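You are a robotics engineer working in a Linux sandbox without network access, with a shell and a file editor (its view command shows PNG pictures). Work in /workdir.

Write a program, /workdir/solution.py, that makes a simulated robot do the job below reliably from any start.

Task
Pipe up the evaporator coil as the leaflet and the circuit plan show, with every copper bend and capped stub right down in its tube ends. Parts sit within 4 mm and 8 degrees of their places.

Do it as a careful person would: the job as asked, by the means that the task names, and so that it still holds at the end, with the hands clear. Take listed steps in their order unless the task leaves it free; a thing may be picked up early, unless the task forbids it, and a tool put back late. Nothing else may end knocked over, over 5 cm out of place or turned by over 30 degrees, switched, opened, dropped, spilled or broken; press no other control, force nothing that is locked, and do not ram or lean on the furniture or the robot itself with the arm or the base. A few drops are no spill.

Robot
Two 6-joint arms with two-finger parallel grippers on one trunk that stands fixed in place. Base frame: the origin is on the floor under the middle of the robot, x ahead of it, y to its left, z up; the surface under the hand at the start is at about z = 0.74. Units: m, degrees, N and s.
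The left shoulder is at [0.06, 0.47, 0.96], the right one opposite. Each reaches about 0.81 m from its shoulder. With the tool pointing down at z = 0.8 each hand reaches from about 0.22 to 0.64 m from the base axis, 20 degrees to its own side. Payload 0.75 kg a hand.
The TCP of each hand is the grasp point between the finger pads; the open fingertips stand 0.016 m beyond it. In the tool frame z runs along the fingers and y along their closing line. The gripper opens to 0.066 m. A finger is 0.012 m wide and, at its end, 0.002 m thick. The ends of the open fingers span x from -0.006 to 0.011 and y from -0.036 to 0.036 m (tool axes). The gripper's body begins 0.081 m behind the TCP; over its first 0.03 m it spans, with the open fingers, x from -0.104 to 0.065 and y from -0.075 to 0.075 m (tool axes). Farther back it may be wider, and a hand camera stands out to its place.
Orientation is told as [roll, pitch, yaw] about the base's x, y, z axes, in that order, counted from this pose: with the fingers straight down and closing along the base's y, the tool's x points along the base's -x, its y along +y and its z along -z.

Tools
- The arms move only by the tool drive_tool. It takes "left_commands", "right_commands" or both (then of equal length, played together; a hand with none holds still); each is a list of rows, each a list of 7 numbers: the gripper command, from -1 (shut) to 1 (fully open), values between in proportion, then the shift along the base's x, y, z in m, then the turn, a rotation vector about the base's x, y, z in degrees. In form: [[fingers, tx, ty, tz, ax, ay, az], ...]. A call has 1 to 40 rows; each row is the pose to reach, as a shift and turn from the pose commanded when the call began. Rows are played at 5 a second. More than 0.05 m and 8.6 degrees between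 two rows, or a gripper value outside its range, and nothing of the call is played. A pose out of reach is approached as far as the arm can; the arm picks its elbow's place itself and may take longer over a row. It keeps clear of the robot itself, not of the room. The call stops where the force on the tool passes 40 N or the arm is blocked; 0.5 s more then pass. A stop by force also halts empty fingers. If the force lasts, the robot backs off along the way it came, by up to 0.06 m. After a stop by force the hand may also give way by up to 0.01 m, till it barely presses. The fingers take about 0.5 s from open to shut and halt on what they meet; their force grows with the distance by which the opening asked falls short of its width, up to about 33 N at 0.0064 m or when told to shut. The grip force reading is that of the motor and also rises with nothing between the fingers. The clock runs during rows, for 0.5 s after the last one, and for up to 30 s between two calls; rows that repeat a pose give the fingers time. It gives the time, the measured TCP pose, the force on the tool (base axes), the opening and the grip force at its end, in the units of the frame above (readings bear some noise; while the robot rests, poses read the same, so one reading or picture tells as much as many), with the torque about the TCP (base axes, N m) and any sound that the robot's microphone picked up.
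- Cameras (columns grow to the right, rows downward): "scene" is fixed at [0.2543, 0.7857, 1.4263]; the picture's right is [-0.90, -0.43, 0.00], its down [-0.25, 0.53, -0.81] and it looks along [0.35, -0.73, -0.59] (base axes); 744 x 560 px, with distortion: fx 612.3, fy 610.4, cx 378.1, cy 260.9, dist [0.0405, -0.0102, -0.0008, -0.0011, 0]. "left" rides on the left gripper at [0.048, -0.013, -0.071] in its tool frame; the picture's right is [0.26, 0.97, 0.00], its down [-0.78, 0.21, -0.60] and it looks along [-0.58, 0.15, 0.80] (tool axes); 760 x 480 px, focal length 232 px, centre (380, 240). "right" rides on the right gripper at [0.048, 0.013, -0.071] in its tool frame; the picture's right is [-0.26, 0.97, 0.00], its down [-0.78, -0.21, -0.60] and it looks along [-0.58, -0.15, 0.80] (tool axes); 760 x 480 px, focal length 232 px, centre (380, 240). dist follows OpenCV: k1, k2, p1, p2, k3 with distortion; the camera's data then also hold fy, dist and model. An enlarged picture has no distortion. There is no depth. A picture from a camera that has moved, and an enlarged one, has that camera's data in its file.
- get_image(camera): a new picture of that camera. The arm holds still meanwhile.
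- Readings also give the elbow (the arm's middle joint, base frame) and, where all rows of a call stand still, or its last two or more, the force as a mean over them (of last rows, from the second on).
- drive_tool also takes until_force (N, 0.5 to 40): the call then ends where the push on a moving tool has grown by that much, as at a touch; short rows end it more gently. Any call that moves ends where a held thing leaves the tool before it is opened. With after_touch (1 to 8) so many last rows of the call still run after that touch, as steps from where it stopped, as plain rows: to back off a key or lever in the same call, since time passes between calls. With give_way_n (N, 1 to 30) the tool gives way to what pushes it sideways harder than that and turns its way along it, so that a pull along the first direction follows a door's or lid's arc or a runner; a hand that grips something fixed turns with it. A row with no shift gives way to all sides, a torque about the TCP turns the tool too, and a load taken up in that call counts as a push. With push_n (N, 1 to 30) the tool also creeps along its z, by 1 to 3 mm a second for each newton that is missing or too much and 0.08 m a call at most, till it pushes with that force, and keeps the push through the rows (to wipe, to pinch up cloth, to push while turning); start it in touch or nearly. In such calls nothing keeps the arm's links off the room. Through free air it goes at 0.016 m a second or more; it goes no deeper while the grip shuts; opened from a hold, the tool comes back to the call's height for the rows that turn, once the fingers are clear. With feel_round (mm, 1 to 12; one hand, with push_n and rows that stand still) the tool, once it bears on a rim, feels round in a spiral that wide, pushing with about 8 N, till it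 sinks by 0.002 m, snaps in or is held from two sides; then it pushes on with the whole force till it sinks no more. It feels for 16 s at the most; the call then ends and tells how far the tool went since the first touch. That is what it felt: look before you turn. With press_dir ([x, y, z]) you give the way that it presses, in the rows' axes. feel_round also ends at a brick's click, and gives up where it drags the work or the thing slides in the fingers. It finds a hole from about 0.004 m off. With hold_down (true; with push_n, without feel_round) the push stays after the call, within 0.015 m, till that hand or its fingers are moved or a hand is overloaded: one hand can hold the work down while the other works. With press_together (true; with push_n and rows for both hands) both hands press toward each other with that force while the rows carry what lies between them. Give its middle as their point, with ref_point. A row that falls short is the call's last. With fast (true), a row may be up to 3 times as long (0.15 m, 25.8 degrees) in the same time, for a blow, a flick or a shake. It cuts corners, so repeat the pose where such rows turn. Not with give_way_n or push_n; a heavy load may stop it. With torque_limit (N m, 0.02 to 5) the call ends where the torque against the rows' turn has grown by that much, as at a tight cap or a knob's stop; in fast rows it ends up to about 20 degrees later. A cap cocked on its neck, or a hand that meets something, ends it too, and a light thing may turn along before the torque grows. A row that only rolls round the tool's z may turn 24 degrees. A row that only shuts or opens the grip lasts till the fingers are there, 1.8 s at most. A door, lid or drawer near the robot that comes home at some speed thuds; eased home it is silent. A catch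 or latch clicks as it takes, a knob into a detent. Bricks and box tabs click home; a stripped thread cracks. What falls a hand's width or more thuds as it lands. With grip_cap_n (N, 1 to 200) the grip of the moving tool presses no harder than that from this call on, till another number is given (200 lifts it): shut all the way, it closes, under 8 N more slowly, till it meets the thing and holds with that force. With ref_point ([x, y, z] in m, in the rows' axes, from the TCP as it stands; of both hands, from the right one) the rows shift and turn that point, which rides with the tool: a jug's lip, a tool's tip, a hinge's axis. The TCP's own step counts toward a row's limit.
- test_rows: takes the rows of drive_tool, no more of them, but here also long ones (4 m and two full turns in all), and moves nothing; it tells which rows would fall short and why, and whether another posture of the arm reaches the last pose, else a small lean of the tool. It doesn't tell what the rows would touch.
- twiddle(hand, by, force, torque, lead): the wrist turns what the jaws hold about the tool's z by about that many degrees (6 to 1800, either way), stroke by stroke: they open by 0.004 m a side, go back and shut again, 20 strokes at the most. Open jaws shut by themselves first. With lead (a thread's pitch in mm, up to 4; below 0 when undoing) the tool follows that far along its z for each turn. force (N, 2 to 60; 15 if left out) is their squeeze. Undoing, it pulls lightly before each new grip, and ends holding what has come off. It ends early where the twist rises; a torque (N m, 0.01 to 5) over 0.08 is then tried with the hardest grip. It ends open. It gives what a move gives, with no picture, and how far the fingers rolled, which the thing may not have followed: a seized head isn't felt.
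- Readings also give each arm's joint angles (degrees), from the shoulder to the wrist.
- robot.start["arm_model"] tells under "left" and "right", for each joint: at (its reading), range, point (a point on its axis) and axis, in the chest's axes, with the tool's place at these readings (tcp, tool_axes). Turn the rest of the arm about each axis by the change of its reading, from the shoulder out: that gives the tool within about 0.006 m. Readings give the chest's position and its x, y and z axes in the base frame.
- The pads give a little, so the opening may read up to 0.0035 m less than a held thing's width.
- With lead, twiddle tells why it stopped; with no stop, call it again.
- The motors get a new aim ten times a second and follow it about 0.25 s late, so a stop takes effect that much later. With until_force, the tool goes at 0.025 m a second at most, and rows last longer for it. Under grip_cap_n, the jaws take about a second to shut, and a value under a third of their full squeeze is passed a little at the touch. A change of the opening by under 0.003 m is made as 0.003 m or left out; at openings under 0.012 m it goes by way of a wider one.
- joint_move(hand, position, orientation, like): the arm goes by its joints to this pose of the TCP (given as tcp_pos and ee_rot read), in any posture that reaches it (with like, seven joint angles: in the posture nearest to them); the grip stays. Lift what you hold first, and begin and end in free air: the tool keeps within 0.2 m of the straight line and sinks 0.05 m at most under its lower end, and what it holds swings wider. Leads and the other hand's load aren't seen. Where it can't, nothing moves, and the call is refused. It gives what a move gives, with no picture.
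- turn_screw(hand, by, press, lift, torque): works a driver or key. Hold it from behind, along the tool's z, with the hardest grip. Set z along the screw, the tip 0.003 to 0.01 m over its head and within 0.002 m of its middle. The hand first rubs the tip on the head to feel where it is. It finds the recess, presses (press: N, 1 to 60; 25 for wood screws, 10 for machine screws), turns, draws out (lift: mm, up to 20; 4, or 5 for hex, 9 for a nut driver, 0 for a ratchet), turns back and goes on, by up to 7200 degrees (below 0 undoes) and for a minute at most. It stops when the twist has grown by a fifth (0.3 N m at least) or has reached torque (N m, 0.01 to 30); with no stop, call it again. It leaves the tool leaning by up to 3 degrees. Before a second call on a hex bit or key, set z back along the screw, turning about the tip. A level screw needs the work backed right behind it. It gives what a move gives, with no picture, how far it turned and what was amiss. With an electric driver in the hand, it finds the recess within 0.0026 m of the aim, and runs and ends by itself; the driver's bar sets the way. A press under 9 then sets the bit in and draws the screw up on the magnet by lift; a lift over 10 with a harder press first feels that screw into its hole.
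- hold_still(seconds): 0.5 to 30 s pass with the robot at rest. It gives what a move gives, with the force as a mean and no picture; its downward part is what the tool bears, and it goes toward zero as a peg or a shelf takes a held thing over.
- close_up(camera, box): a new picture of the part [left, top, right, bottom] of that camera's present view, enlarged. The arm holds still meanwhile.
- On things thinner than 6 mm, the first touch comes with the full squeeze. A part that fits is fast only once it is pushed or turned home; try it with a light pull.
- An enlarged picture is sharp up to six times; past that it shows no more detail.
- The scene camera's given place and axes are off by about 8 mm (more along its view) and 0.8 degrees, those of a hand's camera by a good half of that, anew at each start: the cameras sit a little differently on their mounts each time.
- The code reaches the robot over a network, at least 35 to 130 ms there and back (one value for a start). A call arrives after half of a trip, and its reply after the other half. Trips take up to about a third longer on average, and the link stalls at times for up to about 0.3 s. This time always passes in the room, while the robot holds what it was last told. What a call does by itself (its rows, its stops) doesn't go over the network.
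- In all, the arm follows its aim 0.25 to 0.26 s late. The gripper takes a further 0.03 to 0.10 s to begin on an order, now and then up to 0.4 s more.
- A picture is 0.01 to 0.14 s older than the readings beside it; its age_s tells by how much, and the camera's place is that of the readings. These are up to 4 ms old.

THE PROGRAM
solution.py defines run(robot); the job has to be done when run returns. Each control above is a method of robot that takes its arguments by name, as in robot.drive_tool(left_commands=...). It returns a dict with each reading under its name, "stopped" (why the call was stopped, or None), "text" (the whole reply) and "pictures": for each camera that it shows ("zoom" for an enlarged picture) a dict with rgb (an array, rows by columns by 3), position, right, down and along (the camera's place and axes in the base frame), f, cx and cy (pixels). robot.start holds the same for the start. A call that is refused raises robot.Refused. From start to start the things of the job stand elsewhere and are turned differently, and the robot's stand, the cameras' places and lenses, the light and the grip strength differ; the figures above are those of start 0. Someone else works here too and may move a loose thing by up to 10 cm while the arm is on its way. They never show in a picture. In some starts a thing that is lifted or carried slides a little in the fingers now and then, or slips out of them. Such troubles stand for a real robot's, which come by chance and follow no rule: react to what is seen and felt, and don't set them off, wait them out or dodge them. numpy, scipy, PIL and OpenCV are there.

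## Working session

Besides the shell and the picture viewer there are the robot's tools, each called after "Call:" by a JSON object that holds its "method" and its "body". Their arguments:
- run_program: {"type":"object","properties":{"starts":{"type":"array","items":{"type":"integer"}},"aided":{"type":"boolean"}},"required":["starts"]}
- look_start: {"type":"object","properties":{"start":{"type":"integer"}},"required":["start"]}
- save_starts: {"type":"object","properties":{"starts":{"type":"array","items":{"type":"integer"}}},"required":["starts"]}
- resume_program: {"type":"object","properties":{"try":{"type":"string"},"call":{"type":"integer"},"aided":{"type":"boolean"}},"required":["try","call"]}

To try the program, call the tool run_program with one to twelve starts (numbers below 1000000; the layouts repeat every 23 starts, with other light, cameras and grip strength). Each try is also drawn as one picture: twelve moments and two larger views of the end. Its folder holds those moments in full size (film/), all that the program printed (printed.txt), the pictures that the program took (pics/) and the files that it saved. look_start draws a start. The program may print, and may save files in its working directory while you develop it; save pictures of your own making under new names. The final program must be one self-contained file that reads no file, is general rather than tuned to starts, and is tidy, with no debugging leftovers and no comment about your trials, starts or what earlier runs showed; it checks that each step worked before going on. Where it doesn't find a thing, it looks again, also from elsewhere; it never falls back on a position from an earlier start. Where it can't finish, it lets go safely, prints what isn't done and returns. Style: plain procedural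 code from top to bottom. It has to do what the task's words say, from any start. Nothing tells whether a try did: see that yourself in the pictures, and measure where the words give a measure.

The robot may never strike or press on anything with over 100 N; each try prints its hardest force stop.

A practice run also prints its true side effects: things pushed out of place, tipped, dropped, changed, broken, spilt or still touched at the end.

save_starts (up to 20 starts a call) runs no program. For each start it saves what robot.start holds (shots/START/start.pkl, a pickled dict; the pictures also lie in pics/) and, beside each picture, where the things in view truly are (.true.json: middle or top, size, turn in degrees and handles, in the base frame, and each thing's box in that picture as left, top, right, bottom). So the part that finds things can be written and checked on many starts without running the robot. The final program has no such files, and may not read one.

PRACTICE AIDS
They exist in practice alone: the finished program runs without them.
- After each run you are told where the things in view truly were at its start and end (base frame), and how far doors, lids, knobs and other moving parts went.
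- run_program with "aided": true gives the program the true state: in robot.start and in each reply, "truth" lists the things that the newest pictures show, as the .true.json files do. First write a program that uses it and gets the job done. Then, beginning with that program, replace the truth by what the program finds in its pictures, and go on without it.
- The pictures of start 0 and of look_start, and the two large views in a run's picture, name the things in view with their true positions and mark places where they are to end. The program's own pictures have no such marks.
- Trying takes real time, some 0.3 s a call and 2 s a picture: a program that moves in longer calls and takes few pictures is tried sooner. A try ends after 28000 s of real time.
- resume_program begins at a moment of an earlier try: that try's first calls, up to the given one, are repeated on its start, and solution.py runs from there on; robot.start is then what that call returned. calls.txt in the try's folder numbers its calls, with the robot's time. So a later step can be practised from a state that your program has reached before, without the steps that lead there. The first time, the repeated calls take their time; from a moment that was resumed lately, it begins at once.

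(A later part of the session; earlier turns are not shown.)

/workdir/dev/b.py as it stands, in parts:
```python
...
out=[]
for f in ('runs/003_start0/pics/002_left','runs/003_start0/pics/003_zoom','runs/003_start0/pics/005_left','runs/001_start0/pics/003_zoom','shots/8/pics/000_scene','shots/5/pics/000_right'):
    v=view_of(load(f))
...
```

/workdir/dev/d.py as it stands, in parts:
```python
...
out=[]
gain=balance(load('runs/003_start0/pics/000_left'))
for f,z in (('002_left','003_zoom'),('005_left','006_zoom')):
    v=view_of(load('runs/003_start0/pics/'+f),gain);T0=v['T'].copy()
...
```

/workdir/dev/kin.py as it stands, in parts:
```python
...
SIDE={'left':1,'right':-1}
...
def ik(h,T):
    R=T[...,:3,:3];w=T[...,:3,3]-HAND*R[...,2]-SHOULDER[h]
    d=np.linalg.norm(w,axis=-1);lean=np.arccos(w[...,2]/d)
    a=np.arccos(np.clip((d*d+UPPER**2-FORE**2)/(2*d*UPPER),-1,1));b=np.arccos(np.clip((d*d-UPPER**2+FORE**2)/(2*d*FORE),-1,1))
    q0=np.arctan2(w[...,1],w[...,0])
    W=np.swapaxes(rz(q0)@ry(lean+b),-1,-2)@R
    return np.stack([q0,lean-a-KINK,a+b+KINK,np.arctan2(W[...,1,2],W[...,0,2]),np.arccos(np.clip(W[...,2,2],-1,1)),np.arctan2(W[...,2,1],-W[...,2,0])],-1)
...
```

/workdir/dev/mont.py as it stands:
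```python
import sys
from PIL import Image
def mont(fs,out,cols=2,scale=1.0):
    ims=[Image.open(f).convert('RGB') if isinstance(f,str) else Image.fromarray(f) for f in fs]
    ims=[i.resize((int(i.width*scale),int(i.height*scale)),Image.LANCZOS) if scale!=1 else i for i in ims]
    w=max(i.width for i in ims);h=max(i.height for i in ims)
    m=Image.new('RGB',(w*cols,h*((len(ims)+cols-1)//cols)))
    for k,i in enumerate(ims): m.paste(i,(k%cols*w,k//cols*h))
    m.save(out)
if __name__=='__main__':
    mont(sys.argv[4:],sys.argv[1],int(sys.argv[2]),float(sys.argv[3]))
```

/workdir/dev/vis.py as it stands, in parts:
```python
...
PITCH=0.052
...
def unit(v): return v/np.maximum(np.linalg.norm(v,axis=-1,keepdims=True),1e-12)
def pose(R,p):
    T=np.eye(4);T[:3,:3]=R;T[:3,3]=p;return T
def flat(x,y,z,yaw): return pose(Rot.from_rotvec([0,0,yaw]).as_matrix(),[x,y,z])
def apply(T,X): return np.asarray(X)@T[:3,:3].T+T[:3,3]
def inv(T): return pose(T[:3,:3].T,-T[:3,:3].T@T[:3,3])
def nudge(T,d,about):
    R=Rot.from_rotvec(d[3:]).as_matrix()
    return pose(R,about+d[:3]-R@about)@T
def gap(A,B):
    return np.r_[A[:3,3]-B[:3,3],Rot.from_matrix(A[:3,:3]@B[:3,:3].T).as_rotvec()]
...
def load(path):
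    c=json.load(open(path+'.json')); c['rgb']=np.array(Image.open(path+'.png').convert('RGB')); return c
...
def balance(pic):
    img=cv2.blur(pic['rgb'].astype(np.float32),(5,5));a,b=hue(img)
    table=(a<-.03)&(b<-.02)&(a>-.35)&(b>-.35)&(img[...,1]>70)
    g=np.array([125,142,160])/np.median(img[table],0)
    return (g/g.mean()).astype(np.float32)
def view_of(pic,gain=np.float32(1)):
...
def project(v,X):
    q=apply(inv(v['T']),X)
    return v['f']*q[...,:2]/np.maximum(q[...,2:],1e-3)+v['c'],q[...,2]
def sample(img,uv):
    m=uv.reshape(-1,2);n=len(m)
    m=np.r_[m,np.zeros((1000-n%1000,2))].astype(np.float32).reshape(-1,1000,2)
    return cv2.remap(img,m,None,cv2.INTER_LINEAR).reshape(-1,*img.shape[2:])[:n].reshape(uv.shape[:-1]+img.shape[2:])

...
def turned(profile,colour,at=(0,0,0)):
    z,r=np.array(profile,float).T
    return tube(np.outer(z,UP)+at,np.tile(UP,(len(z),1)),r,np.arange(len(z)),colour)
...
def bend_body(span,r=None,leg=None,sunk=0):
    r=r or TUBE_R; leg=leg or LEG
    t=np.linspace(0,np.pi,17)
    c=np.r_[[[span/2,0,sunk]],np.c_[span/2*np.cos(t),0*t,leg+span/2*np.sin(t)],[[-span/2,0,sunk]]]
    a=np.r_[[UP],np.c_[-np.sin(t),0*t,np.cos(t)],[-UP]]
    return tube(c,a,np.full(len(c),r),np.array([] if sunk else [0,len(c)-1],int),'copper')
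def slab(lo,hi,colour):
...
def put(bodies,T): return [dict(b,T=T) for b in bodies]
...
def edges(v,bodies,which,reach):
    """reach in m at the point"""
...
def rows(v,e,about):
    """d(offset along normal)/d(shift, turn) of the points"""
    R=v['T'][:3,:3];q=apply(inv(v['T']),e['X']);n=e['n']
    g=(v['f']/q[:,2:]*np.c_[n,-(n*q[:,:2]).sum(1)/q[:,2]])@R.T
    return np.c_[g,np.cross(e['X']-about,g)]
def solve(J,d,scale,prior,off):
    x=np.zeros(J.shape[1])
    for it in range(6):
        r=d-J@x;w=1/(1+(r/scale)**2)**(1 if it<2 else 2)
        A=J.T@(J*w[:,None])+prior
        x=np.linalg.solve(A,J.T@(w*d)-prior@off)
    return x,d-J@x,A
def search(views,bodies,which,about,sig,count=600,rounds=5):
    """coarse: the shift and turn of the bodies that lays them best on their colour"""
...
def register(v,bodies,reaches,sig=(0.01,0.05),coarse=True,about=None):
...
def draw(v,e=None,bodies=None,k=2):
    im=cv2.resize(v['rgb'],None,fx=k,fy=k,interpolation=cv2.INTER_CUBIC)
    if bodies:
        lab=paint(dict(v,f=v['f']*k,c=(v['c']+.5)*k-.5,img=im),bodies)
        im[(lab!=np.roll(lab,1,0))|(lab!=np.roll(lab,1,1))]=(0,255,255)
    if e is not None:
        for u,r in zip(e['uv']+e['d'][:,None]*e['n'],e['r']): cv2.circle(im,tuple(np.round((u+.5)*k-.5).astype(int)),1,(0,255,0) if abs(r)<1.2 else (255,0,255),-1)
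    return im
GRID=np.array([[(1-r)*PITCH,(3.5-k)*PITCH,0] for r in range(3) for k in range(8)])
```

View /workdir/pics/a.png

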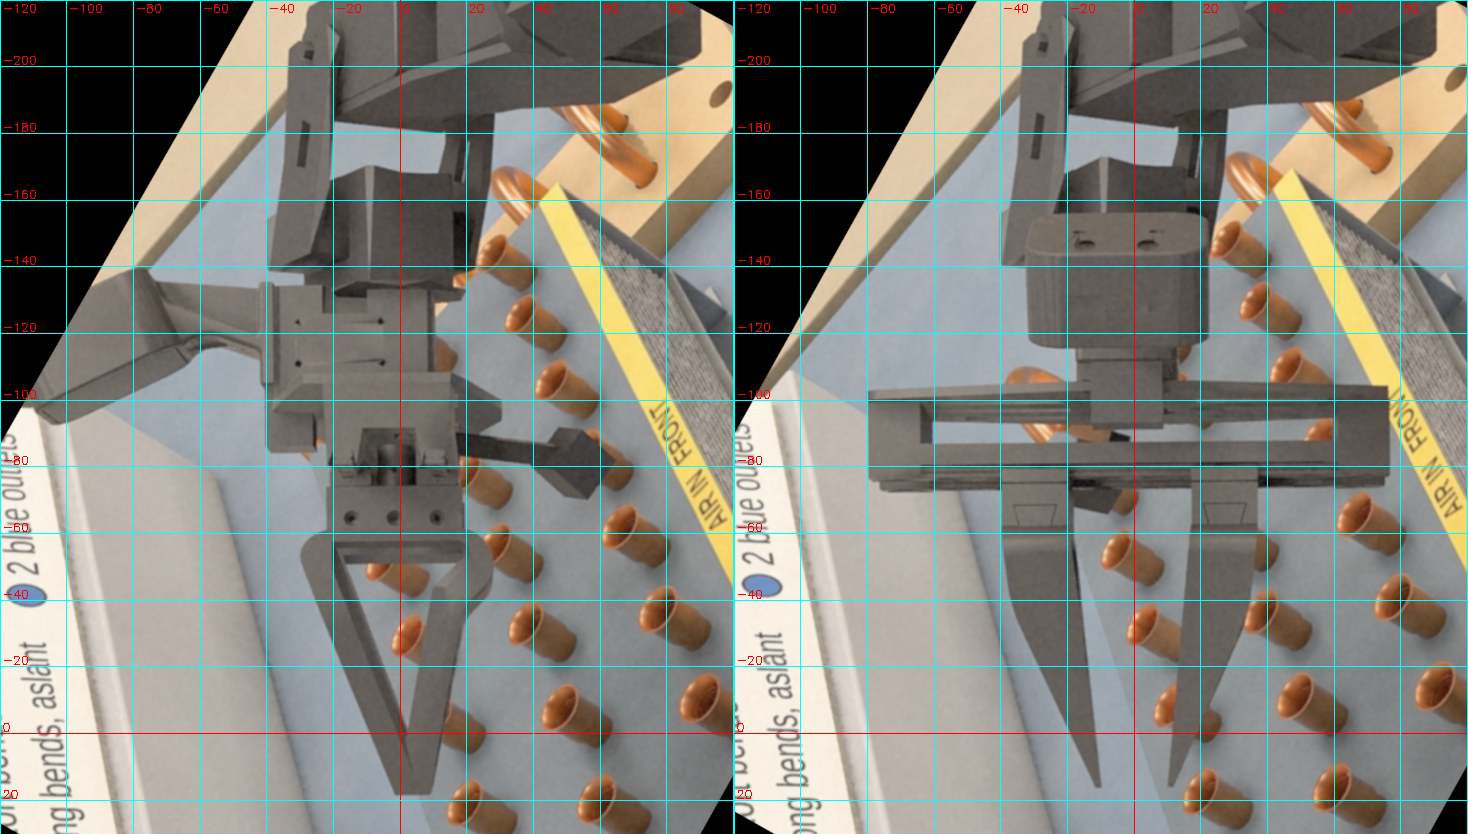

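```bash
cd /workdir; cat > dev/plan0.py <<'E'
import sys,time,pickle; sys.path.insert(0,'dev')
from vis import *
from kin import *
from scipy.spatial import cKDTree
np.set_printoptions(precision=2,suppress=True,linewidth=200)
def hand_balls(h,opening):
    B=[]
    for s in (1,-1):
        for z,x0,x1,y0,y1 in ((15,0,9,0,3),(10,-3,10,.5,4.5),(4,-6,11,1,7),(-4,-9,13,2,10),(-13,-13,14,3,14),(-25,-18,16,4,20),(-40,-24,22,5,26),(-54,-30,28,6,28),(-70,-21,20,7,28)):
            r=(y1-y0)/2
            B+=[(x,s*(opening*500+y0+r),z,r) for x in np.linspace(x0+r,x1-r,3)]
    B+=[(x,y,z,10) for x in (-12,8) for z in (-86,-97) for y in np.linspace(-67,67,9)]
    B+=[(22,0,-100,12),(-30,0,-97,14),(52,-14*SIDE[h],-81,14),(36,-10*SIDE[h],-84,6),(24,-6*SIDE[h],-86,6)]
    B+=[(-88,0,-116,32),(-55,0,-125,16),(-10,0,-122,30),(0,0,-160,38),(0,0,-200,40)]
    return np.array(B)/1000
def grasps(span):
    G=[];info=[]
    for phi in np.radians([-40,-20,0,20,40]):
        c=np.array([span/2*np.sin(phi),0,LEG+span/2*np.cos(phi)]);t=np.array([np.cos(phi),0,-np.sin(phi)])
        for th in np.radians(np.arange(0,81,5)):
            for az in np.radians(np.arange(0,360,7.5)) if th else [0]:
                z=np.array([np.sin(th)*np.cos(az),np.sin(th)*np.sin(az),-np.cos(th)])
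                if abs(z@t)>0.85: continue
                for s in (1,-1):
                    y=s*unit(np.cross(z,t));R=np.c_[np.cross(y,z),y,z]
                    G.append(pose(R,c-R@[0.003,0,0.005]));info.append([*np.degrees([phi,th,az,np.arccos(abs(y[1])),np.arcsin(abs(z@t))])])
    return np.array(G),np.array(info)
def chain(span,T):
    b=bend_body(span);c=np.r_[b['c'],[[span/2,0,.012],[-span/2,0,.012]]];return apply(T,c)
def clear(h,T,opening,pts,boxes):
    B=hand_balls(h,opening)
    X=B[:,:3]@T[:,:3,:3].transpose(0,2,1)+T[:,None,:3,3]
    d=cKDTree(pts).query(X)[0]-0.0065
    for F,half in boxes:
        q=np.abs(apply(inv(F),X))-half
        d=np.minimum(d,np.linalg.norm(np.maximum(q,0),axis=-1)+np.minimum(q.max(-1),0))
    return (d-B[:,3]).min(1)
def reach_ok(h,T):
    q=np.degrees(ik(h,T))
    return (q[:,1]<67)&(q[:,2]>11.2+16)&(np.abs(q[:,3])<110)&(q[:,4]>12)&(q[:,4]<120)&(np.abs(q[:,5])<165)
PLAN=[((0,1),(0,2)),((0,5),(0,6)),((2,1),(2,2)),((0,3),(1,3)),((0,4),(1,4)),((0,0),(1,0)),((1,5),(2,5)),((1,7),(2,7)),((1,6),(0,7)),((1,2),(2,3))]
coils=pickle.load(open('dev/coils.pkl','rb'))
GS={0:grasps(PITCH),1:grasps(PITCH*2**.5)}
FLIP=flat(0,0,0,np.pi)
def feas(h,F,long,pts,boxes,lift):
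    G,info=GS[long];T=F@G
    ok=reach_ok(h,T)&reach_ok(h,flat(0,0,lift,0)@T)
    c=np.full(len(G),-1.0)
    if ok.any(): c[ok]=clear(h,T[ok],0.024,pts,boxes)
    return c
if __name__=='__main__':
  for st in range(12):
    C=flat(coils[st][0],coils[st][1],0.866,coils[st][2])
    T={}
    for cam in ('scene','left','right'):
        for t in json.load(open(f'shots/{st}/pics/000_{cam}.true.json'))['things']:
            if 'bend' in t['name'] and 'block' not in t['name']: T[tuple(t['centre'])]=t
    src={h:sorted([(t['centre'][0],flat(*t['centre'][:2],0.748,np.radians(t['yaw'])),int('long' in t['name'])) for t in T.values() if t['centre'][1]*SIDE[h]>0],key=lambda x:x[0]) for h in SIDE}
    boxes=[(C@flat(0,0,-0.073,0),[0.085,0.21,0.053]),(flat(0,0,0.66,0),[2,2,0.1])]
    pts=np.concatenate([apply(C,GRID+[dx,dy,-.004]) for dx,dy in ((.003,0),(-.003,0),(0,.003),(0,-.003))])
    pick={}
    for h in SIDE:
        for k,(x,F,lg) in enumerate(src[h]):
            o=np.concatenate([pts]+[chain(PITCH*2**(.5*l),F2) for _,F2,l in src[h][k+1:]])
            pick[h,k]=(feas(h,F,lg,o,boxes,0.02),feas(h,F@FLIP,lg,o,boxes,0.02),lg)
    print('start',st,np.round(coils[st],2))
    for a,b in PLAN:
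        A,B=apply(C,GRID[a[0]*8+a[1]]),apply(C,GRID[b[0]*8+b[1]]);lg=int(np.linalg.norm(A-B)>.06)
        F=flat(*((A+B)/2)[:2],0.866-0.013,np.arctan2(*(A-B)[1::-1]))
        s=''
        for h in SIDE:
            c=feas(h,F,lg,pts,boxes,0.025);info=GS[lg][1]
            s+=' '+h[0]+':'
            for k in range(len(src[h])):
                if pick[h,k][2]!=lg: continue
                ok=(np.minimum(c,np.maximum(*pick[h,k][:2]))>0.003)
                if ok.any():
                    j=np.flatnonzero(ok);j=j[np.argmin(info[j,3]+.3*info[j,1]+.2*abs(info[j,0]))]
                    s+=' %2d/%2d'%(info[j,3],info[j,1])
                else: s+='   -  '
        print('  ',a,b,s)
        pts=np.r_[pts,chain(PITCH*2**(.5*lg),F)]
E
time python3 dev/plan0.py
```

```text
start 0 [ 0.58 -0.06 -0.01]
   (0, 1) (0, 2)  l:  9/65  9/65  9/65  9/65 16/45 r: 30/55 30/55 26/59
   (0, 5) (0, 6)  l:   -     -     -     -     -   r:  0/50  0/50  0/50
   (2, 1) (2, 2)  l:  0/25  0/25  0/25  0/25 10/20 r:  0/50  0/50  0/50
   (0, 3) (1, 3)  l:  6/59  6/59  6/59 35/50 43/50 r:  0/50  0/50  0/50
   (0, 4) (1, 4)  l: 32/59 32/59   -     -     -   r:  0/35  0/35  0/35
   (0, 0) (1, 0)  l:  0/25  0/25  0/25  0/25  8/29 r:   -     -     -  
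   (1, 5) (2, 5)  l: 33/75 56/65 59/65   -   56/65 r:  0/10  0/10  0/10
   (1, 7) (2, 7)  l:   -     -     -     -     -   r:  0/ 0  0/ 0  0/ 0
   (1, 6) (0, 7)  l: r:  3/14  7/10
   (1, 2) (2, 3)  l: r:  0/29  5/35
start 1 [ 0.6  -0.05 -0.02]
   (0, 1) (0, 2)  l: 21/55 21/55 21/55 21/55 38/45 r:   -     -     -  
   (0, 5) (0, 6)  l:   -     -     -     -     -   r:  8/50  8/50  8/50
   (2, 1) (2, 2)  l:  0/29  0/29  0/35 20/25 33/40 r:  0/65  0/65  0/65
   (0, 3) (1, 3)  l:  7/65  7/65   -     -     -   r:  0/59  0/59  0/59
   (0, 4) (1, 4)  l:   -     -     -     -     -   r:  0/45  0/45  0/45
   (0, 0) (1, 0)  l:  0/29  0/29  0/35 14/40 56/55 r:   -     -     -  
   (1, 5) (2, 5)  l:   -     -     -     -     -   r:  0/14  0/14  0/14
   (1, 7) (2, 7)  l:   -     -     -     -     -   r:  0/ 0  0/ 0  0/ 0
   (1, 6) (0, 7)  l: r:  5/35 13/14
   (1, 2) (2, 3)  l: r:  0/40  6/40
start 2 [ 0.58  0.06 -0.03]
   (0, 1) (0, 2)  l: 10/35 10/35 10/35 18/25 32/35 r:   -     -     -  
   (0, 5) (0, 6)  l: 26/59 26/59 26/59 30/55 42/55 r:  8/59  8/59  8/59
   (2, 1) (2, 2)  l:  0/ 0  0/ 0  1/ 5 16/20 32/35 r:   -   28/65 28/65
   (0, 3) (1, 3)  l:  0/29  0/29 12/40 19/29 34/35 r: 32/59 38/59 38/59
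   (0, 4) (1, 4)  l:  0/45  0/45 26/35 36/40 36/40 r:  7/65  7/65 24/50
   (0, 0) (1, 0)  l:  0/10  0/10  1/10 16/20 34/35 r:   -     -     -  
   (1, 5) (2, 5)  l:  0/50  0/50 26/35 29/35 37/40 r:  0/40  0/40  0/40
   (1, 7) (2, 7)  l: 35/55 66/59 67/59 67/59   -   r:  0/10  0/10  0/10
   (1, 6) (0, 7)  l: r: 21/25 28/29
   (1, 2) (2, 3)  l: r: 20/59   -  
start 3 [ 0.52 -0.05 -0.11]
   (0, 1) (0, 2)  l:  0/55  7/45 11/29 21/25 39/40 r:  0/65  0/65  0/65
   (0, 5) (0, 6)  l:   -     -     -     -     -   r:  0/ 5  0/ 5  0/ 5
   (2, 1) (2, 2)  l:  0/ 5  0/ 5  4/ 5 19/20 39/40 r:  0/35  0/35  0/35
   (0, 3) (1, 3)  l:  0/45  0/45  8/35 26/35 38/40 r:  0/40  0/40  0/40
   (0, 4) (1, 4)  l:  0/65 13/50 16/45 26/45   -   r:  0/20  0/20  0/20
   (0, 0) (1, 0)  l:  0/10  0/10  5/10 19/20 39/40 r: 50/65 50/65 54/65
   (1, 5) (2, 5)  l:  6/59 11/50 15/45 26/45 40/45 r:  0/ 0  0/ 0  0/ 0
   (1, 7) (2, 7)  l:   -     -     -     -     -   r:  0/ 0  0/ 0  0/ 0
   (1, 6) (0, 7)  l: r:  0/ 0 13/14
   (1, 2) (2, 3)  l: r:  0/25 12/25
start 4 [ 0.55  0.05 -0.06]
   (0, 1) (0, 2)  l:  0/40  0/40  4/29 14/20 29/29 r:   -     -     -  
   (0, 5) (0, 6)  l: 14/65 14/65 14/65 22/50 38/50 r:  0/45  0/45  0/45
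   (2, 1) (2, 2)  l:  0/ 0  0/ 0  0/ 5 14/14 29/29 r:  7/65  7/65  7/65
   (0, 3) (1, 3)  l:  0/25  0/25  0/25 17/20 34/35 r: 24/59 24/59 24/59
   (0, 4) (1, 4)  l:  0/40  0/40  7/45 22/29 34/35 r:  0/70  0/70  0/70
   (0, 0) (1, 0)  l:  0/ 0  0/ 0  0/ 5 14/14 29/29 r:   -     -     -  
   (1, 5) (2, 5)  l:  0/40  0/40 12/29 22/29 34/35 r:  0/29  0/29  0/29
   (1, 7) (2, 7)  l: 22/50 59/55 60/55 34/50 42/50 r:  0/ 0  0/ 0  0/ 0
   (1, 6) (0, 7)  l: r: 13/14 13/14
   (1, 2) (2, 3)  l: r:  0/50  8/50
start 5 [0.56 0.11 0.11]
   (0, 1) (0, 2)  l:  0/10  0/10  0/10  0/10  0/10 r:   -     -     -  
   (0, 5) (0, 6)  l:  0/70  0/70  0/70  0/70  0/70 r: 20/59 20/59 20/59
   (2, 1) (2, 2)  l:  0/ 0  0/ 0  0/ 0  0/ 0  0/ 0 r:   -     -     -  
   (0, 3) (1, 3)  l:  0/14  0/14  0/14  0/14  0/14 r:   -     -     -  
   (0, 4) (1, 4)  l:  0/29  0/29  0/29  0/29  0/29 r: 14/65 73/65   -  
   (0, 0) (1, 0)  l:  0/ 0  0/ 0  0/ 0  0/ 0  0/ 0 r:   -     -     -  
   (1, 5) (2, 5)  l:  0/35  0/35  0/35  0/35  0/35 r:  0/45  0/45  0/45
   (1, 7) (2, 7)  l: 21/55 21/55 21/55 21/55 26/45 r:  0/20  0/20  0/20
   (1, 6) (0, 7)  l: r: 31/35 34/35
   (1, 2) (2, 3)  l: r: 23/70   -  
start 6 [ 0.63 -0.04  0.  ]
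   (0, 1) (0, 2)  l: 20/59 20/59 20/59 20/59 29/50 r:   -     -     -  
   (0, 5) (0, 6)  l:   -     -     -     -     -   r: 12/55 12/55 12/55
   (2, 1) (2, 2)  l:  0/40  0/40  0/40 13/25 31/35 r:  7/65  7/65 12/55
   (0, 3) (1, 3)  l: 13/59 13/59 40/55   -     -   r:  6/59  6/59 24/50
   (0, 4) (1, 4)  l:   -     -     -     -     -   r:  0/55  0/55  0/45
   (0, 0) (1, 0)  l:  0/35  0/35  0/35 12/40 49/50 r:   -     -     -  
   (1, 5) (2, 5)  l:   -     -     -     -     -   r:  0/25  0/25  0/25
   (1, 7) (2, 7)  l:   -     -     -     -     -   r:  0/10  0/10  0/10
   (1, 6) (0, 7)  l: r: 18/25 29/29
   (1, 2) (2, 3)  l: r: 14/40 33/55
start 7 [ 0.59 -0.07  0.03]
   (0, 1) (0, 2)  l: 14/55 14/55 14/55 22/45 30/40 r: 28/65 28/65 28/65
   (0, 5) (0, 6)  l:   -     -     -     -     -   r:  8/35  8/35  8/35
   (2, 1) (2, 2)  l:  0/29  0/29  0/29 12/20 28/29 r:  0/50  0/50 12/40
   (0, 3) (1, 3)  l: 18/55 18/55 18/55 27/55 37/50 r:  0/45  0/45 12/40
   (0, 4) (1, 4)  l:   -     -     -     -     -   r:  0/35  0/35  5/35
   (0, 0) (1, 0)  l:  0/29  0/29  0/29 15/25 28/29 r:   -     -     -  
   (1, 5) (2, 5)  l:   -     -     -     -     -   r:  0/10  0/10  1/10
   (1, 7) (2, 7)  l:   -     -     -     -     -   r:  0/ 0  0/ 0  0/ 5
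   (1, 6) (0, 7)  l: r: 14/14 29/29
   (1, 2) (2, 3)  l: r: 16/35 38/50
start 8 [ 0.58 -0.09 -0.06]
   (0, 1) (0, 2)  l: 21/55 21/55 21/55 30/45 49/55 r: 14/65 18/65 18/65
   (0, 5) (0, 6)  l:   -     -     -     -     -   r:  0/29  0/29  0/29
   (2, 1) (2, 2)  l:  0/35  0/35 13/25 29/29 49/55 r:  0/40  0/40  0/40
   (0, 3) (1, 3)  l: 61/65 42/55   -     -     -   r:  0/40  0/40  0/40
   (0, 4) (1, 4)  l:   -     -     -     -     -   r:  0/25  0/25  0/25
   (0, 0) (1, 0)  l:  0/29  0/29 14/45 39/40   -   r:   -     -     -  
   (1, 5) (2, 5)  l:   -     -     -     -     -   r:  0/ 0  0/ 0  0/ 0
   (1, 7) (2, 7)  l:   -     -     -     -     -   r:  0/ 0  0/ 0  0/ 0
   (1, 6) (0, 7)  l: r:  0/ 5 10/14
   (1, 2) (2, 3)  l: r:  0/25 10/35
start 9 [ 0.54 -0.05 -0.13]
   (0, 1) (0, 2)  l:  8/59  8/59  8/59 23/29 45/50 r:  6/59  6/59  6/59
   (0, 5) (0, 6)  l:   -     -     -     -     -   r:  1/10  1/10  1/10
   (2, 1) (2, 2)  l:  0/14  0/14 10/20 23/29 46/50 r:  0/40  0/40  0/40
   (0, 3) (1, 3)  l:  0/50  0/50  8/59 59/55   -   r:  0/45  0/45  0/45
   (0, 4) (1, 4)  l:  6/59  6/59   -     -     -   r:  0/25  0/25  0/25
   (0, 0) (1, 0)  l:  0/20  0/20  8/29 27/40   -   r:   -     -     -  
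   (1, 5) (2, 5)  l:  8/70   -     -     -     -   r:  0/ 0  0/ 0  0/ 0
   (1, 7) (2, 7)  l:   -     -     -     -     -   r:  0/ 0  0/ 0  0/ 0
   (1, 6) (0, 7)  l: r:  0/ 0  8/10
   (1, 2) (2, 3)  l: r:  0/25  8/29
start 10 [ 0.55 -0.14 -0.11]
   (0, 1) (0, 2)  l: 26/59 26/59 26/59 38/55   -   r:  0/59  0/59  0/59
   (0, 5) (0, 6)  l:   -     -     -     -     -   r:  0/ 5  0/ 5  0/ 5
   (2, 1) (2, 2)  l:  0/45  6/40 16/29 31/35 54/55 r:  0/25  0/25  0/25
   (0, 3) (1, 3)  l:   -   46/65 46/65   -     -   r:  0/25  0/25  0/25
   (0, 4) (1, 4)  l:   -     -     -     -     -   r:  0/10  0/10  0/10
   (0, 0) (1, 0)  l:  0/40  7/45 26/35 37/40   -   r: 18/55 18/55 18/55
   (1, 5) (2, 5)  l:   -     -     -     -     -   r:  0/ 0  0/ 0  0/ 0
   (1, 7) (2, 7)  l:   -     -     -     -     -   r:  0/ 0  0/ 0  0/ 0
   (1, 6) (0, 7)  l: r:  0/ 0  0/ 0
   (1, 2) (2, 3)  l: r:  0/14  0/14
start 11 [ 0.55 -0.06 -0.17]
   (0, 1) (0, 2)  l: 22/45 22/45 22/45 30/40 37/40 r:  6/59  6/59  6/59
   (0, 5) (0, 6)  l:   -     -     -     -     -   r:  1/10  1/10  1/10
   (2, 1) (2, 2)  l:  0/25  0/25  5/14 18/20 34/35 r:  0/40  0/40  0/40
   (0, 3) (1, 3)  l:  0/55  0/55 11/45 22/45 38/50 r:  0/50  0/50  0/50
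   (0, 4) (1, 4)  l:  7/65 16/59 21/55 27/50   -   r:  0/25  0/25  0/25
   (0, 0) (1, 0)  l:  0/25  0/25  3/25 18/25 36/40 r:   -     -     -  
   (1, 5) (2, 5)  l: 13/59 13/59 21/55 29/50 42/55 r:  0/ 0  0/ 0  0/ 0
   (1, 7) (2, 7)  l:   -     -     -     -     -   r:  0/ 0  0/ 0  0/ 0
   (1, 6) (0, 7)  l: r:  0/ 0  0/ 0
   (1, 2) (2, 3)  l: r:  0/29  0/29
real	0m48.955s
user	0m45.427s
sys	0m1.752s
```

```bash
cd /workdir; cat >> dev/vis.py <<'E'
def fit(views,bodies,which,T,sig,reaches,coarse=True,about=None):
    """pose T of the bodies numbered in which"""
    sig=np.array(sig,float);off=np.zeros(6);prior=np.diag(1/sig**2)
    def setT(T):
        for k in which: bodies[k]=dict(bodies[k],T=T)
    setT(T)
    about=apply(T,[0,0,0.03]) if about is None else about
    if coarse:
        d=search(views,bodies,which,about,sig,800);T=nudge(T,d,about);off+=d;setT(T)
    for reach in reaches:
        E=[edges(v,bodies,which,reach) for v in views]
        x,r,A=solve(np.concatenate([rows(v,e,about) for v,e in zip(views,E)]),np.concatenate([e['d'] for e in E]),np.maximum(.8,np.concatenate([e['px'] for e in E])/3),prior,off)
        T=nudge(T,x,about);off+=x;setT(T)
    for e,rr in zip(E,np.split(r,np.cumsum([len(e['d']) for e in E])[:-1])): e['r']=rr
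    return T,E,A
def tags(v,e,m=None):
    for t in np.unique(e['tag']):
        k=(e['tag']==t)&(m if m is not None else True)
        if k.sum(): print('%.1f:%d:%.2f'%(t,k.sum(),np.median(e['r'][k]*e['z'][k]/v['f'])*1e3),end=' ')
    print()
E
cat > dev/j.py <<'E'
import sys,time,pickle; sys.path.insert(0,'dev')
from vis import *
from mont import mont
np.set_printoptions(precision=4,suppress=True,linewidth=200)
prof=[(-0.020,0.0063),(-0.0165,0.0065),(-0.013,0.0078),(-0.003,0.0077),(0,0.0095)]
C=flat(0.577,-0.05,0.86,-0.007)
sock=put([turned(prof,'copper',g) for g in GRID],C)
gain=balance(load('runs/001_start0/pics/000_scene'))
v=view_of(load('runs/001_start0/pics/003_zoom'),gain);T0=v['T'].copy()
e=register(v,sock,[.003,.002,.001,.001],(0.012,0.015),about=C[:3,3]);print(gap(v['T'],T0));tags(v,e)
w=view_of(load('runs/001_start0/pics/009_zoom'),gain);w['T']=v['T']
def block_bodies(spans):
    B=[slab([-.052,-.145,0],[.052,.145,.02],'wood')]
    for k,s in enumerate(spans):
        b=bend_body(s,sunk=0.012);o=np.array([0,-0.075+0.05*k,0.008])
        B.append(dict(b,c=b['c']+o,rings=b['rings']+o))
    return B
B=block_bodies([PITCH]*5)
T,E,A=fit([w],B,range(6),flat(.558+.01,.28,.74,np.radians(-84)),[.02,.02,.01,.02,.02,.03],[.003,.002,.001,.001,.001])
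print(T[:3,3],Rot.from_matrix(T[:3,:3]).as_euler('xyz',degrees=True));tags(w,E[0],E[0]['own']>1);tags(w,E[0],E[0]['own']==1)
out=[draw(v,e,sock,1),draw(w,E[0],B,1)]
# plan views
for z in (0.84,0.74):
    s=0.0008;x,y=np.meshgrid(np.arange(.3,-.29,-s),np.arange(.3,-.29,-s),indexing='ij')
    u=view_of(load('runs/001_start0/pics/000_scene'),gain);u['T']=v['T']
    im=sample((v if z>.8 else u)['rgb'],project(v if z>.8 else u,apply(C,np.stack([x,y,0*x+z-.86],-1)))[0])
    for k in range(-28,30,4):
        p=int((.3-k*.01)/s);cv2.line(im,(p,0),(p,999),(0,255,255));cv2.line(im,(0,p),(999,p),(0,255,255));cv2.putText(im,str(k*10),(p+2,12),0,.4,(255,0,0));cv2.putText(im,str(k*10),(2,p-2),0,.4,(255,0,0))
    out.append(im)
mont(out,'pics/a.png',2)
# hand views
gain=balance(load('runs/003_start0/pics/000_left'))
for f in ('002_left','005_left','011_left','018_left'):
    u=view_of(load('runs/003_start0/pics/'+f),gain)
    u['T'][:3,3]+=[.012,-.008,0]
    e=register(u,sock,[.003,.002,.001,.001],(0.008,0.02))
    T2,E,A=fit([u],B,range(6),T,[.01,.01,.01,.02,.02,.03],[.003,.002,.001,.001,.001])
    print(f,T2[:3,3],Rot.from_matrix(T2[:3,:3]).as_euler('xyz',degrees=True),len(E[0]['d']))
E
python3 dev/j.py
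```

```text
[ 0.0048 -0.0023  0.0018  0.0047  0.0099  0.0013]
0.0:268:0.15 0.5:47:0.00 1.0:86:0.16 1.5:48:-0.11 2.0:153:-0.13 2.5:144:-0.18 3.0:60:0.25 3.5:47:-0.08 4.0:321:-0.03 
[0.5681 0.285  0.7517] [  0.8398  -0.9363 -82.8476]
0.5:28:0.03 1.5:10:-0.10 2.5:10:-0.29 3.5:10:-0.47 4.5:10:-0.63 5.5:10:-0.54 6.5:10:-0.25 7.5:10:-0.06 8.5:13:0.04 9.5:15:0.07 10.5:16:0.13 11.5:20:0.11 12.5:20:0.12 13.5:20:0.14 14.5:20:0.17 15.5:20:0.10 16.5:20:0.02 17.5:40:0.09 
0.0:101:-0.01 
002_left [0.5721 0.2655 0.7396] [  0.2068   0.89   -83.5838] 404
005_left [0.5789 0.2698 0.7311] [  0.9437  -0.2165 -84.4162] 169
011_left [0.5725 0.2646 0.7433] [  1.536    0.3975 -84.484 ] 223
018_left [0.5714 0.2674 0.7433] [ -0.1519   2.4275 -83.6165] 528
```

View /workdir/pics/a.png

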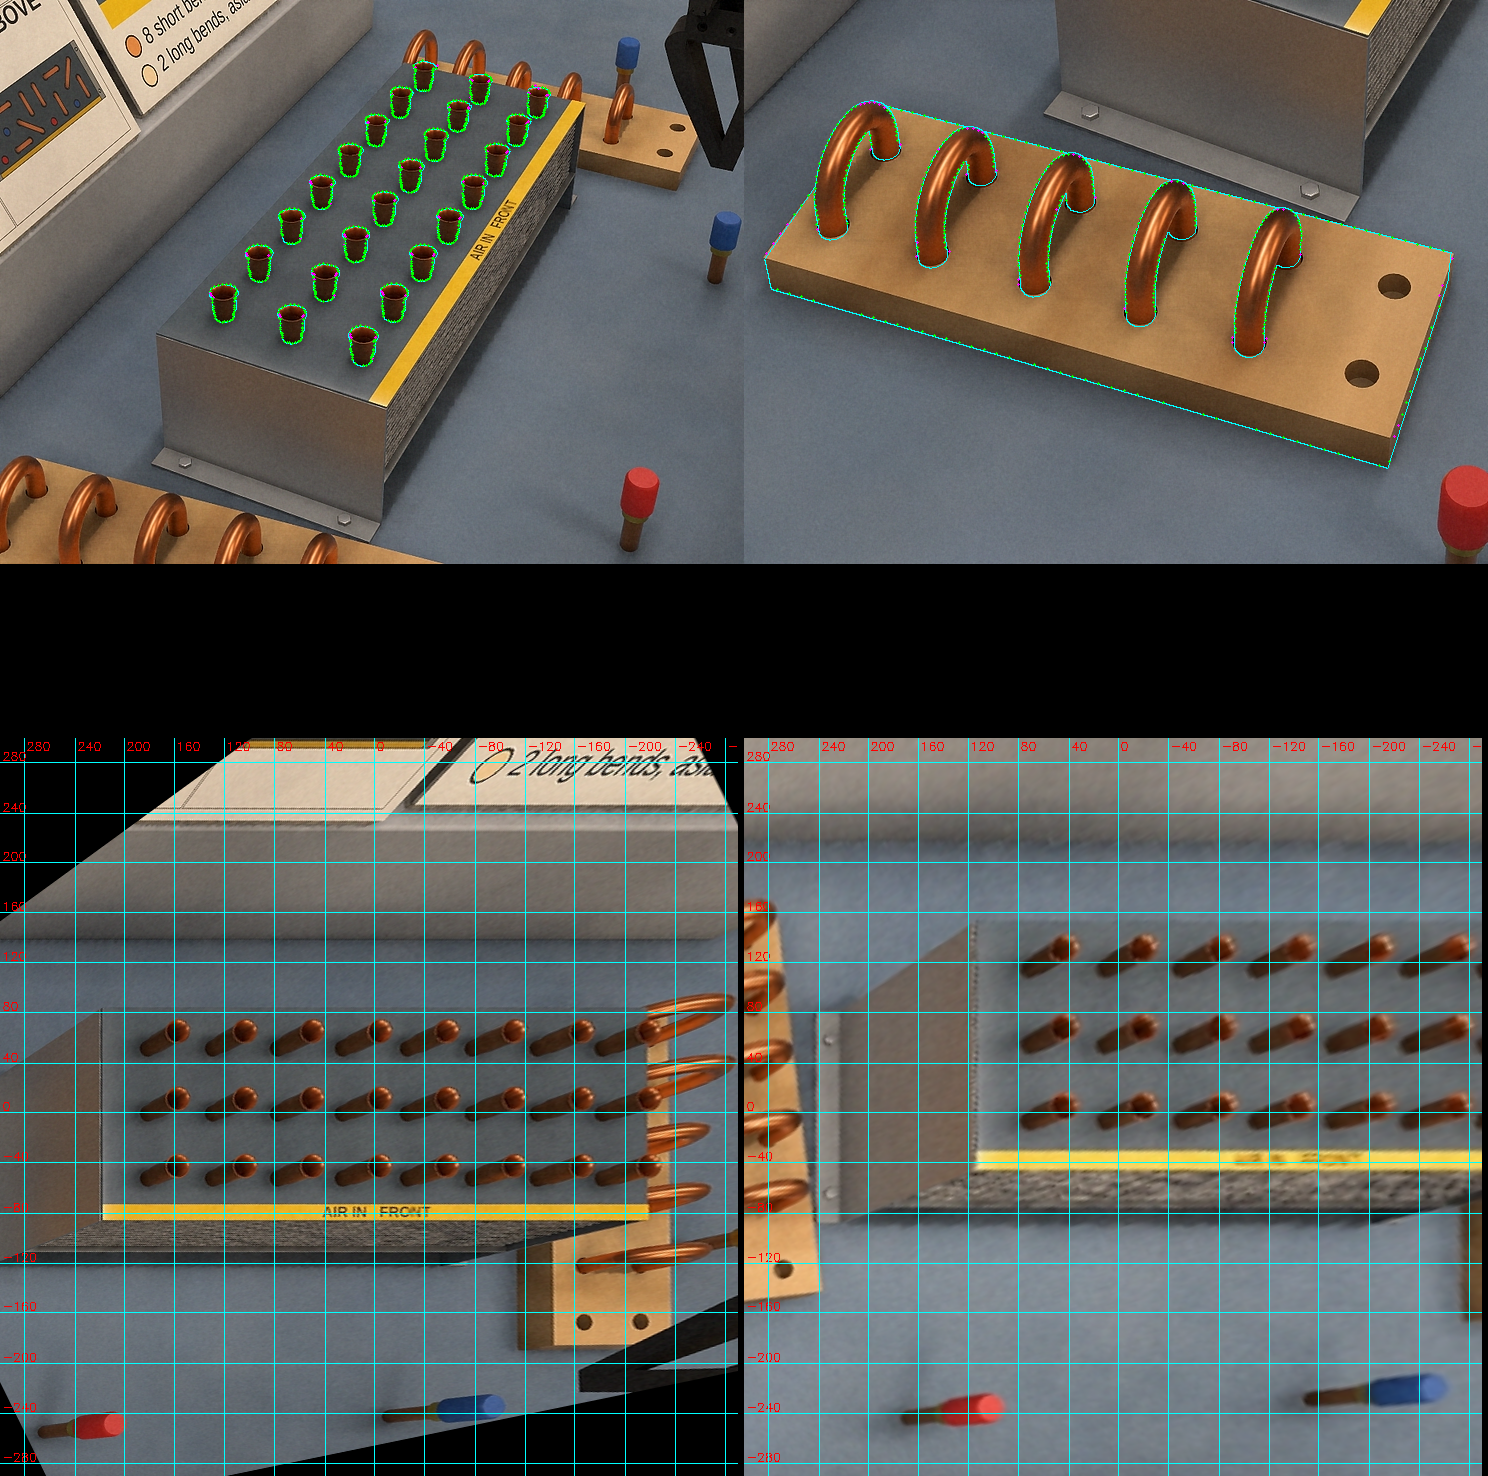

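```bash
cd /workdir; cat > dev/k.py <<'E'
import sys,time,pickle; sys.path.insert(0,'dev')
import vis
from vis import *
from mont import mont
np.set_printoptions(precision=4,suppress=True,linewidth=200)
P=dict(pitch=0.052,cz=0.86,span=0.052,leg=0.0245,r=0.00625,bx=.572,by=.268,byaw=np.radians(-84),bias=0.,rx=.551,ry=-.368,ryaw=np.radians(-90),sh=0.02,r0=.0063,r2=.0078,r4=.0095,cshift=0.)
def model(P):
    prof=[(-P['sh'],P['r0']),(-0.0165,P['r0']),(-0.013,P['r2']),(-0.003,P['r2']),(0,P['r4'])]
    B=put([turned(prof,'copper',g*P['pitch']/.052) for g in GRID],flat(0.577,-0.05,P['cz'],-0.007))
    for T,spans in ((flat(P['bx'],P['by'],.74,P['byaw']),[1]*5),(flat(P['rx'],P['ry'],.74,P['ryaw']),[1,1,1,2**.5,2**.5])):
        L=[slab([-.052,-.145,0],[.052,.145,.02],'wood')]
        for k,s in enumerate(spans):
            b=bend_body(s*P['span'],P['r'],P['leg'],sunk=0.012);o=np.array([0,-0.075+0.05*k,0.008])
            L.append(dict(b,c=b['c']+o,rings=b['rings']+o))
        B+=put(L,T)
    return B
V=[]
g=balance(load('runs/001_start0/pics/000_scene'))
V.append([view_of(load('runs/001_start0/pics/'+f),g) for f in ('003_zoom','009_zoom')])
g=balance(load('runs/003_start0/pics/000_left'))
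for fs in (('002_left','003_zoom'),('005_left','006_zoom'),('011_left',),('018_left',)):
    V.append([view_of(load('runs/003_start0/pics/'+f),g) for f in fs]);V[-1][0]['T'][:3,3]+=[.012,-.008,0]
log=pickle.load(open('runs/004_start0/calib.pkl','rb'))
for l in log[::2]:
    V.append([view_of(l['pic'],balance(load('runs/003_start0/pics/000_'+l['h'])))]);V[-1][0]['T'][:3,3]+=[.02,-.015 if l['h']=='left' else -0.034,0]
B=model(P)
for vs in V:
    register(vs[0],B[:24],[.003,.002,.001],(0.006,0.015),about=np.array([.577,-.05,.86]))
    for v in vs: v['T']=vs[0]['T']
names=list(P)
def moved(e,name):
    P2=dict(P);P2[name]+=1e-4;B2=model(P2);d=np.zeros_like(e['X'])
    for k in np.unique(e['own']):
        m=e['own']==k
        a=apply(B[k-1]['T'],B[k-1]['rings']).reshape(-1,3);b=apply(B2[k-1]['T'],B2[k-1]['rings']).reshape(-1,3)
        if len(a)==8: d[m]=apply(B2[k-1]['T']@inv(B[k-1]['T']),e['X'][m])-e['X'][m]
        else: d[m]=(b-a)[np.argmin(np.linalg.norm(e['X'][m][:,None]-a,axis=2),1)]
    return d/1e-4
for reach in (.008,.006,.004,.003,.002,.001,.001,.001):
    J=[];D=[];S=[]
    for i,vs in enumerate(V):
        for v in vs:
            e=edges(v,B,None,reach);G=rows(v,e,v['T'][:3,3])
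            j=np.zeros((len(G),len(P)+6*len(V)));j[:,len(P)+6*i:][:,:6]=-G
            for n,name in enumerate(names):
                j[:,n]=1e3 if name=='bias' else 1e3*e['n'].sum(1) if name=='cshift' else (moved(e,name)*G[:,:3]).sum(1)
            J.append(j);D.append(e['d']);S.append(np.maximum(.6,e['px']/3))
    J=np.concatenate(J);D=np.concatenate(D)
    prior=np.diag(np.r_[[1e4 if reach<.004 or n in ('bx','by','rx','ry','ryaw','byaw','cz') else 1e12 for n in names],np.full(6*len(V),1e3)])
    x,r,A=solve(J,D,np.concatenate(S),prior,np.zeros(len(prior)))
    for n,name in enumerate(names): P[name]=x[n] if name in('bias','cshift') else P[name]+x[n]
    for i,vs in enumerate(V):
        T=nudge(vs[0]['T'],x[len(P)+6*i:][:6],vs[0]['T'][:3,3])
        for v in vs: v['T']=T
    B=model(P)
    print(len(r),np.median(np.abs(r)).round(3),{k:round(float(v*1e3),2) for k,v in P.items()})
mont([draw(v,None,B,1) for v in (V[0][0],V[0][1],V[1][1],V[2][1],V[4][0],V[-2][0])],'pics/a.png',2)
E
time python3 dev/k.py
```

```text
17554 0.655 {'pitch': 52.0, 'cz': 865.39, 'span': 52.0, 'leg': 24.5, 'r': 6.25, 'bx': 574.83, 'by': 266.25, 'byaw': -1466.68, 'bias': -0.0, 'rx': 559.58, 'ry': -385.16, 'ryaw': -1537.5, 'sh': 20.0, 'r0': 6.3, 'r2': 7.8, 'r4': 9.5, 'cshift': -0.0}
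17551 0.616 {'pitch': 52.0, 'cz': 864.42, 'span': 52.0, 'leg': 24.5, 'r': 6.25, 'bx': 574.47, 'by': 265.76, 'byaw': -1462.6, 'bias': -0.0, 'rx': 560.08, 'ry': -386.1, 'ryaw': -1545.41, 'sh': 20.0, 'r0': 6.3, 'r2': 7.79, 'r4': 9.5, 'cshift': 0.0}
17394 0.58 {'pitch': 52.0, 'cz': 864.22, 'span': 52.0, 'leg': 24.5, 'r': 6.25, 'bx': 574.19, 'by': 265.59, 'byaw': -1462.09, 'bias': -0.0, 'rx': 560.2, 'ry': -386.15, 'ryaw': -1546.88, 'sh': 20.0, 'r0': 6.3, 'r2': 7.79, 'r4': 9.49, 'cshift': 0.0}
17200 0.307 {'pitch': 49.88, 'cz': 864.66, 'span': 49.79, 'leg': 23.72, 'r': 6.35, 'bx': 577.55, 'by': 256.71, 'byaw': -1458.83, 'bias': -0.31, 'rx': 561.94, 'ry': -377.72, 'ryaw': -1568.85, 'sh': 20.0, 'r0': 6.26, 'r2': 7.35, 'r4': 8.84, 'cshift': 0.02}
17449 0.264 {'pitch': 49.9, 'cz': 864.66, 'span': 49.79, 'leg': 23.8, 'r': 6.32, 'bx': 577.47, 'by': 256.8, 'byaw': -1458.67, 'bias': -0.28, 'rx': 561.95, 'ry': -377.79, 'ryaw': -1569.05, 'sh': 19.98, 'r0': 6.26, 'r2': 7.37, 'r4': 8.92, 'cshift': 0.03}
17270 0.249 {'pitch': 49.91, 'cz': 864.64, 'span': 49.77, 'leg': 23.79, 'r': 6.31, 'bx': 577.47, 'by': 256.81, 'byaw': -1458.67, 'bias': -0.27, 'rx': 561.99, 'ry': -377.81, 'ryaw': -1569.27, 'sh': 19.98, 'r0': 6.27, 'r2': 7.38, 'r4': 8.98, 'cshift': 0.04}
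17230 0.247 {'pitch': 49.91, 'cz': 864.65, 'span': 49.76, 'leg': 23.8, 'r': 6.31, 'bx': 577.48, 'by': 256.81, 'byaw': -1458.67, 'bias': -0.26, 'rx': 562.0, 'ry': -377.81, 'ryaw': -1569.13, 'sh': 19.98, 'r0': 6.26, 'r2': 7.37, 'r4': 8.98, 'cshift': 0.04}
17203 0.247 {'pitch': 49.91, 'cz': 864.64, 'span': 49.77, 'leg': 23.79, 'r': 6.31, 'bx': 577.47, 'by': 256.83, 'byaw': -1458.71, 'bias': -0.27, 'rx': 561.99, 'ry': -377.84, 'ryaw': -1569.08, 'sh': 19.97, 'r0': 6.27, 'r2': 7.38, 'r4': 8.98, 'cshift': 0.04}
real	0m37.233s
user	0m36.371s
sys	0m1.461s
```

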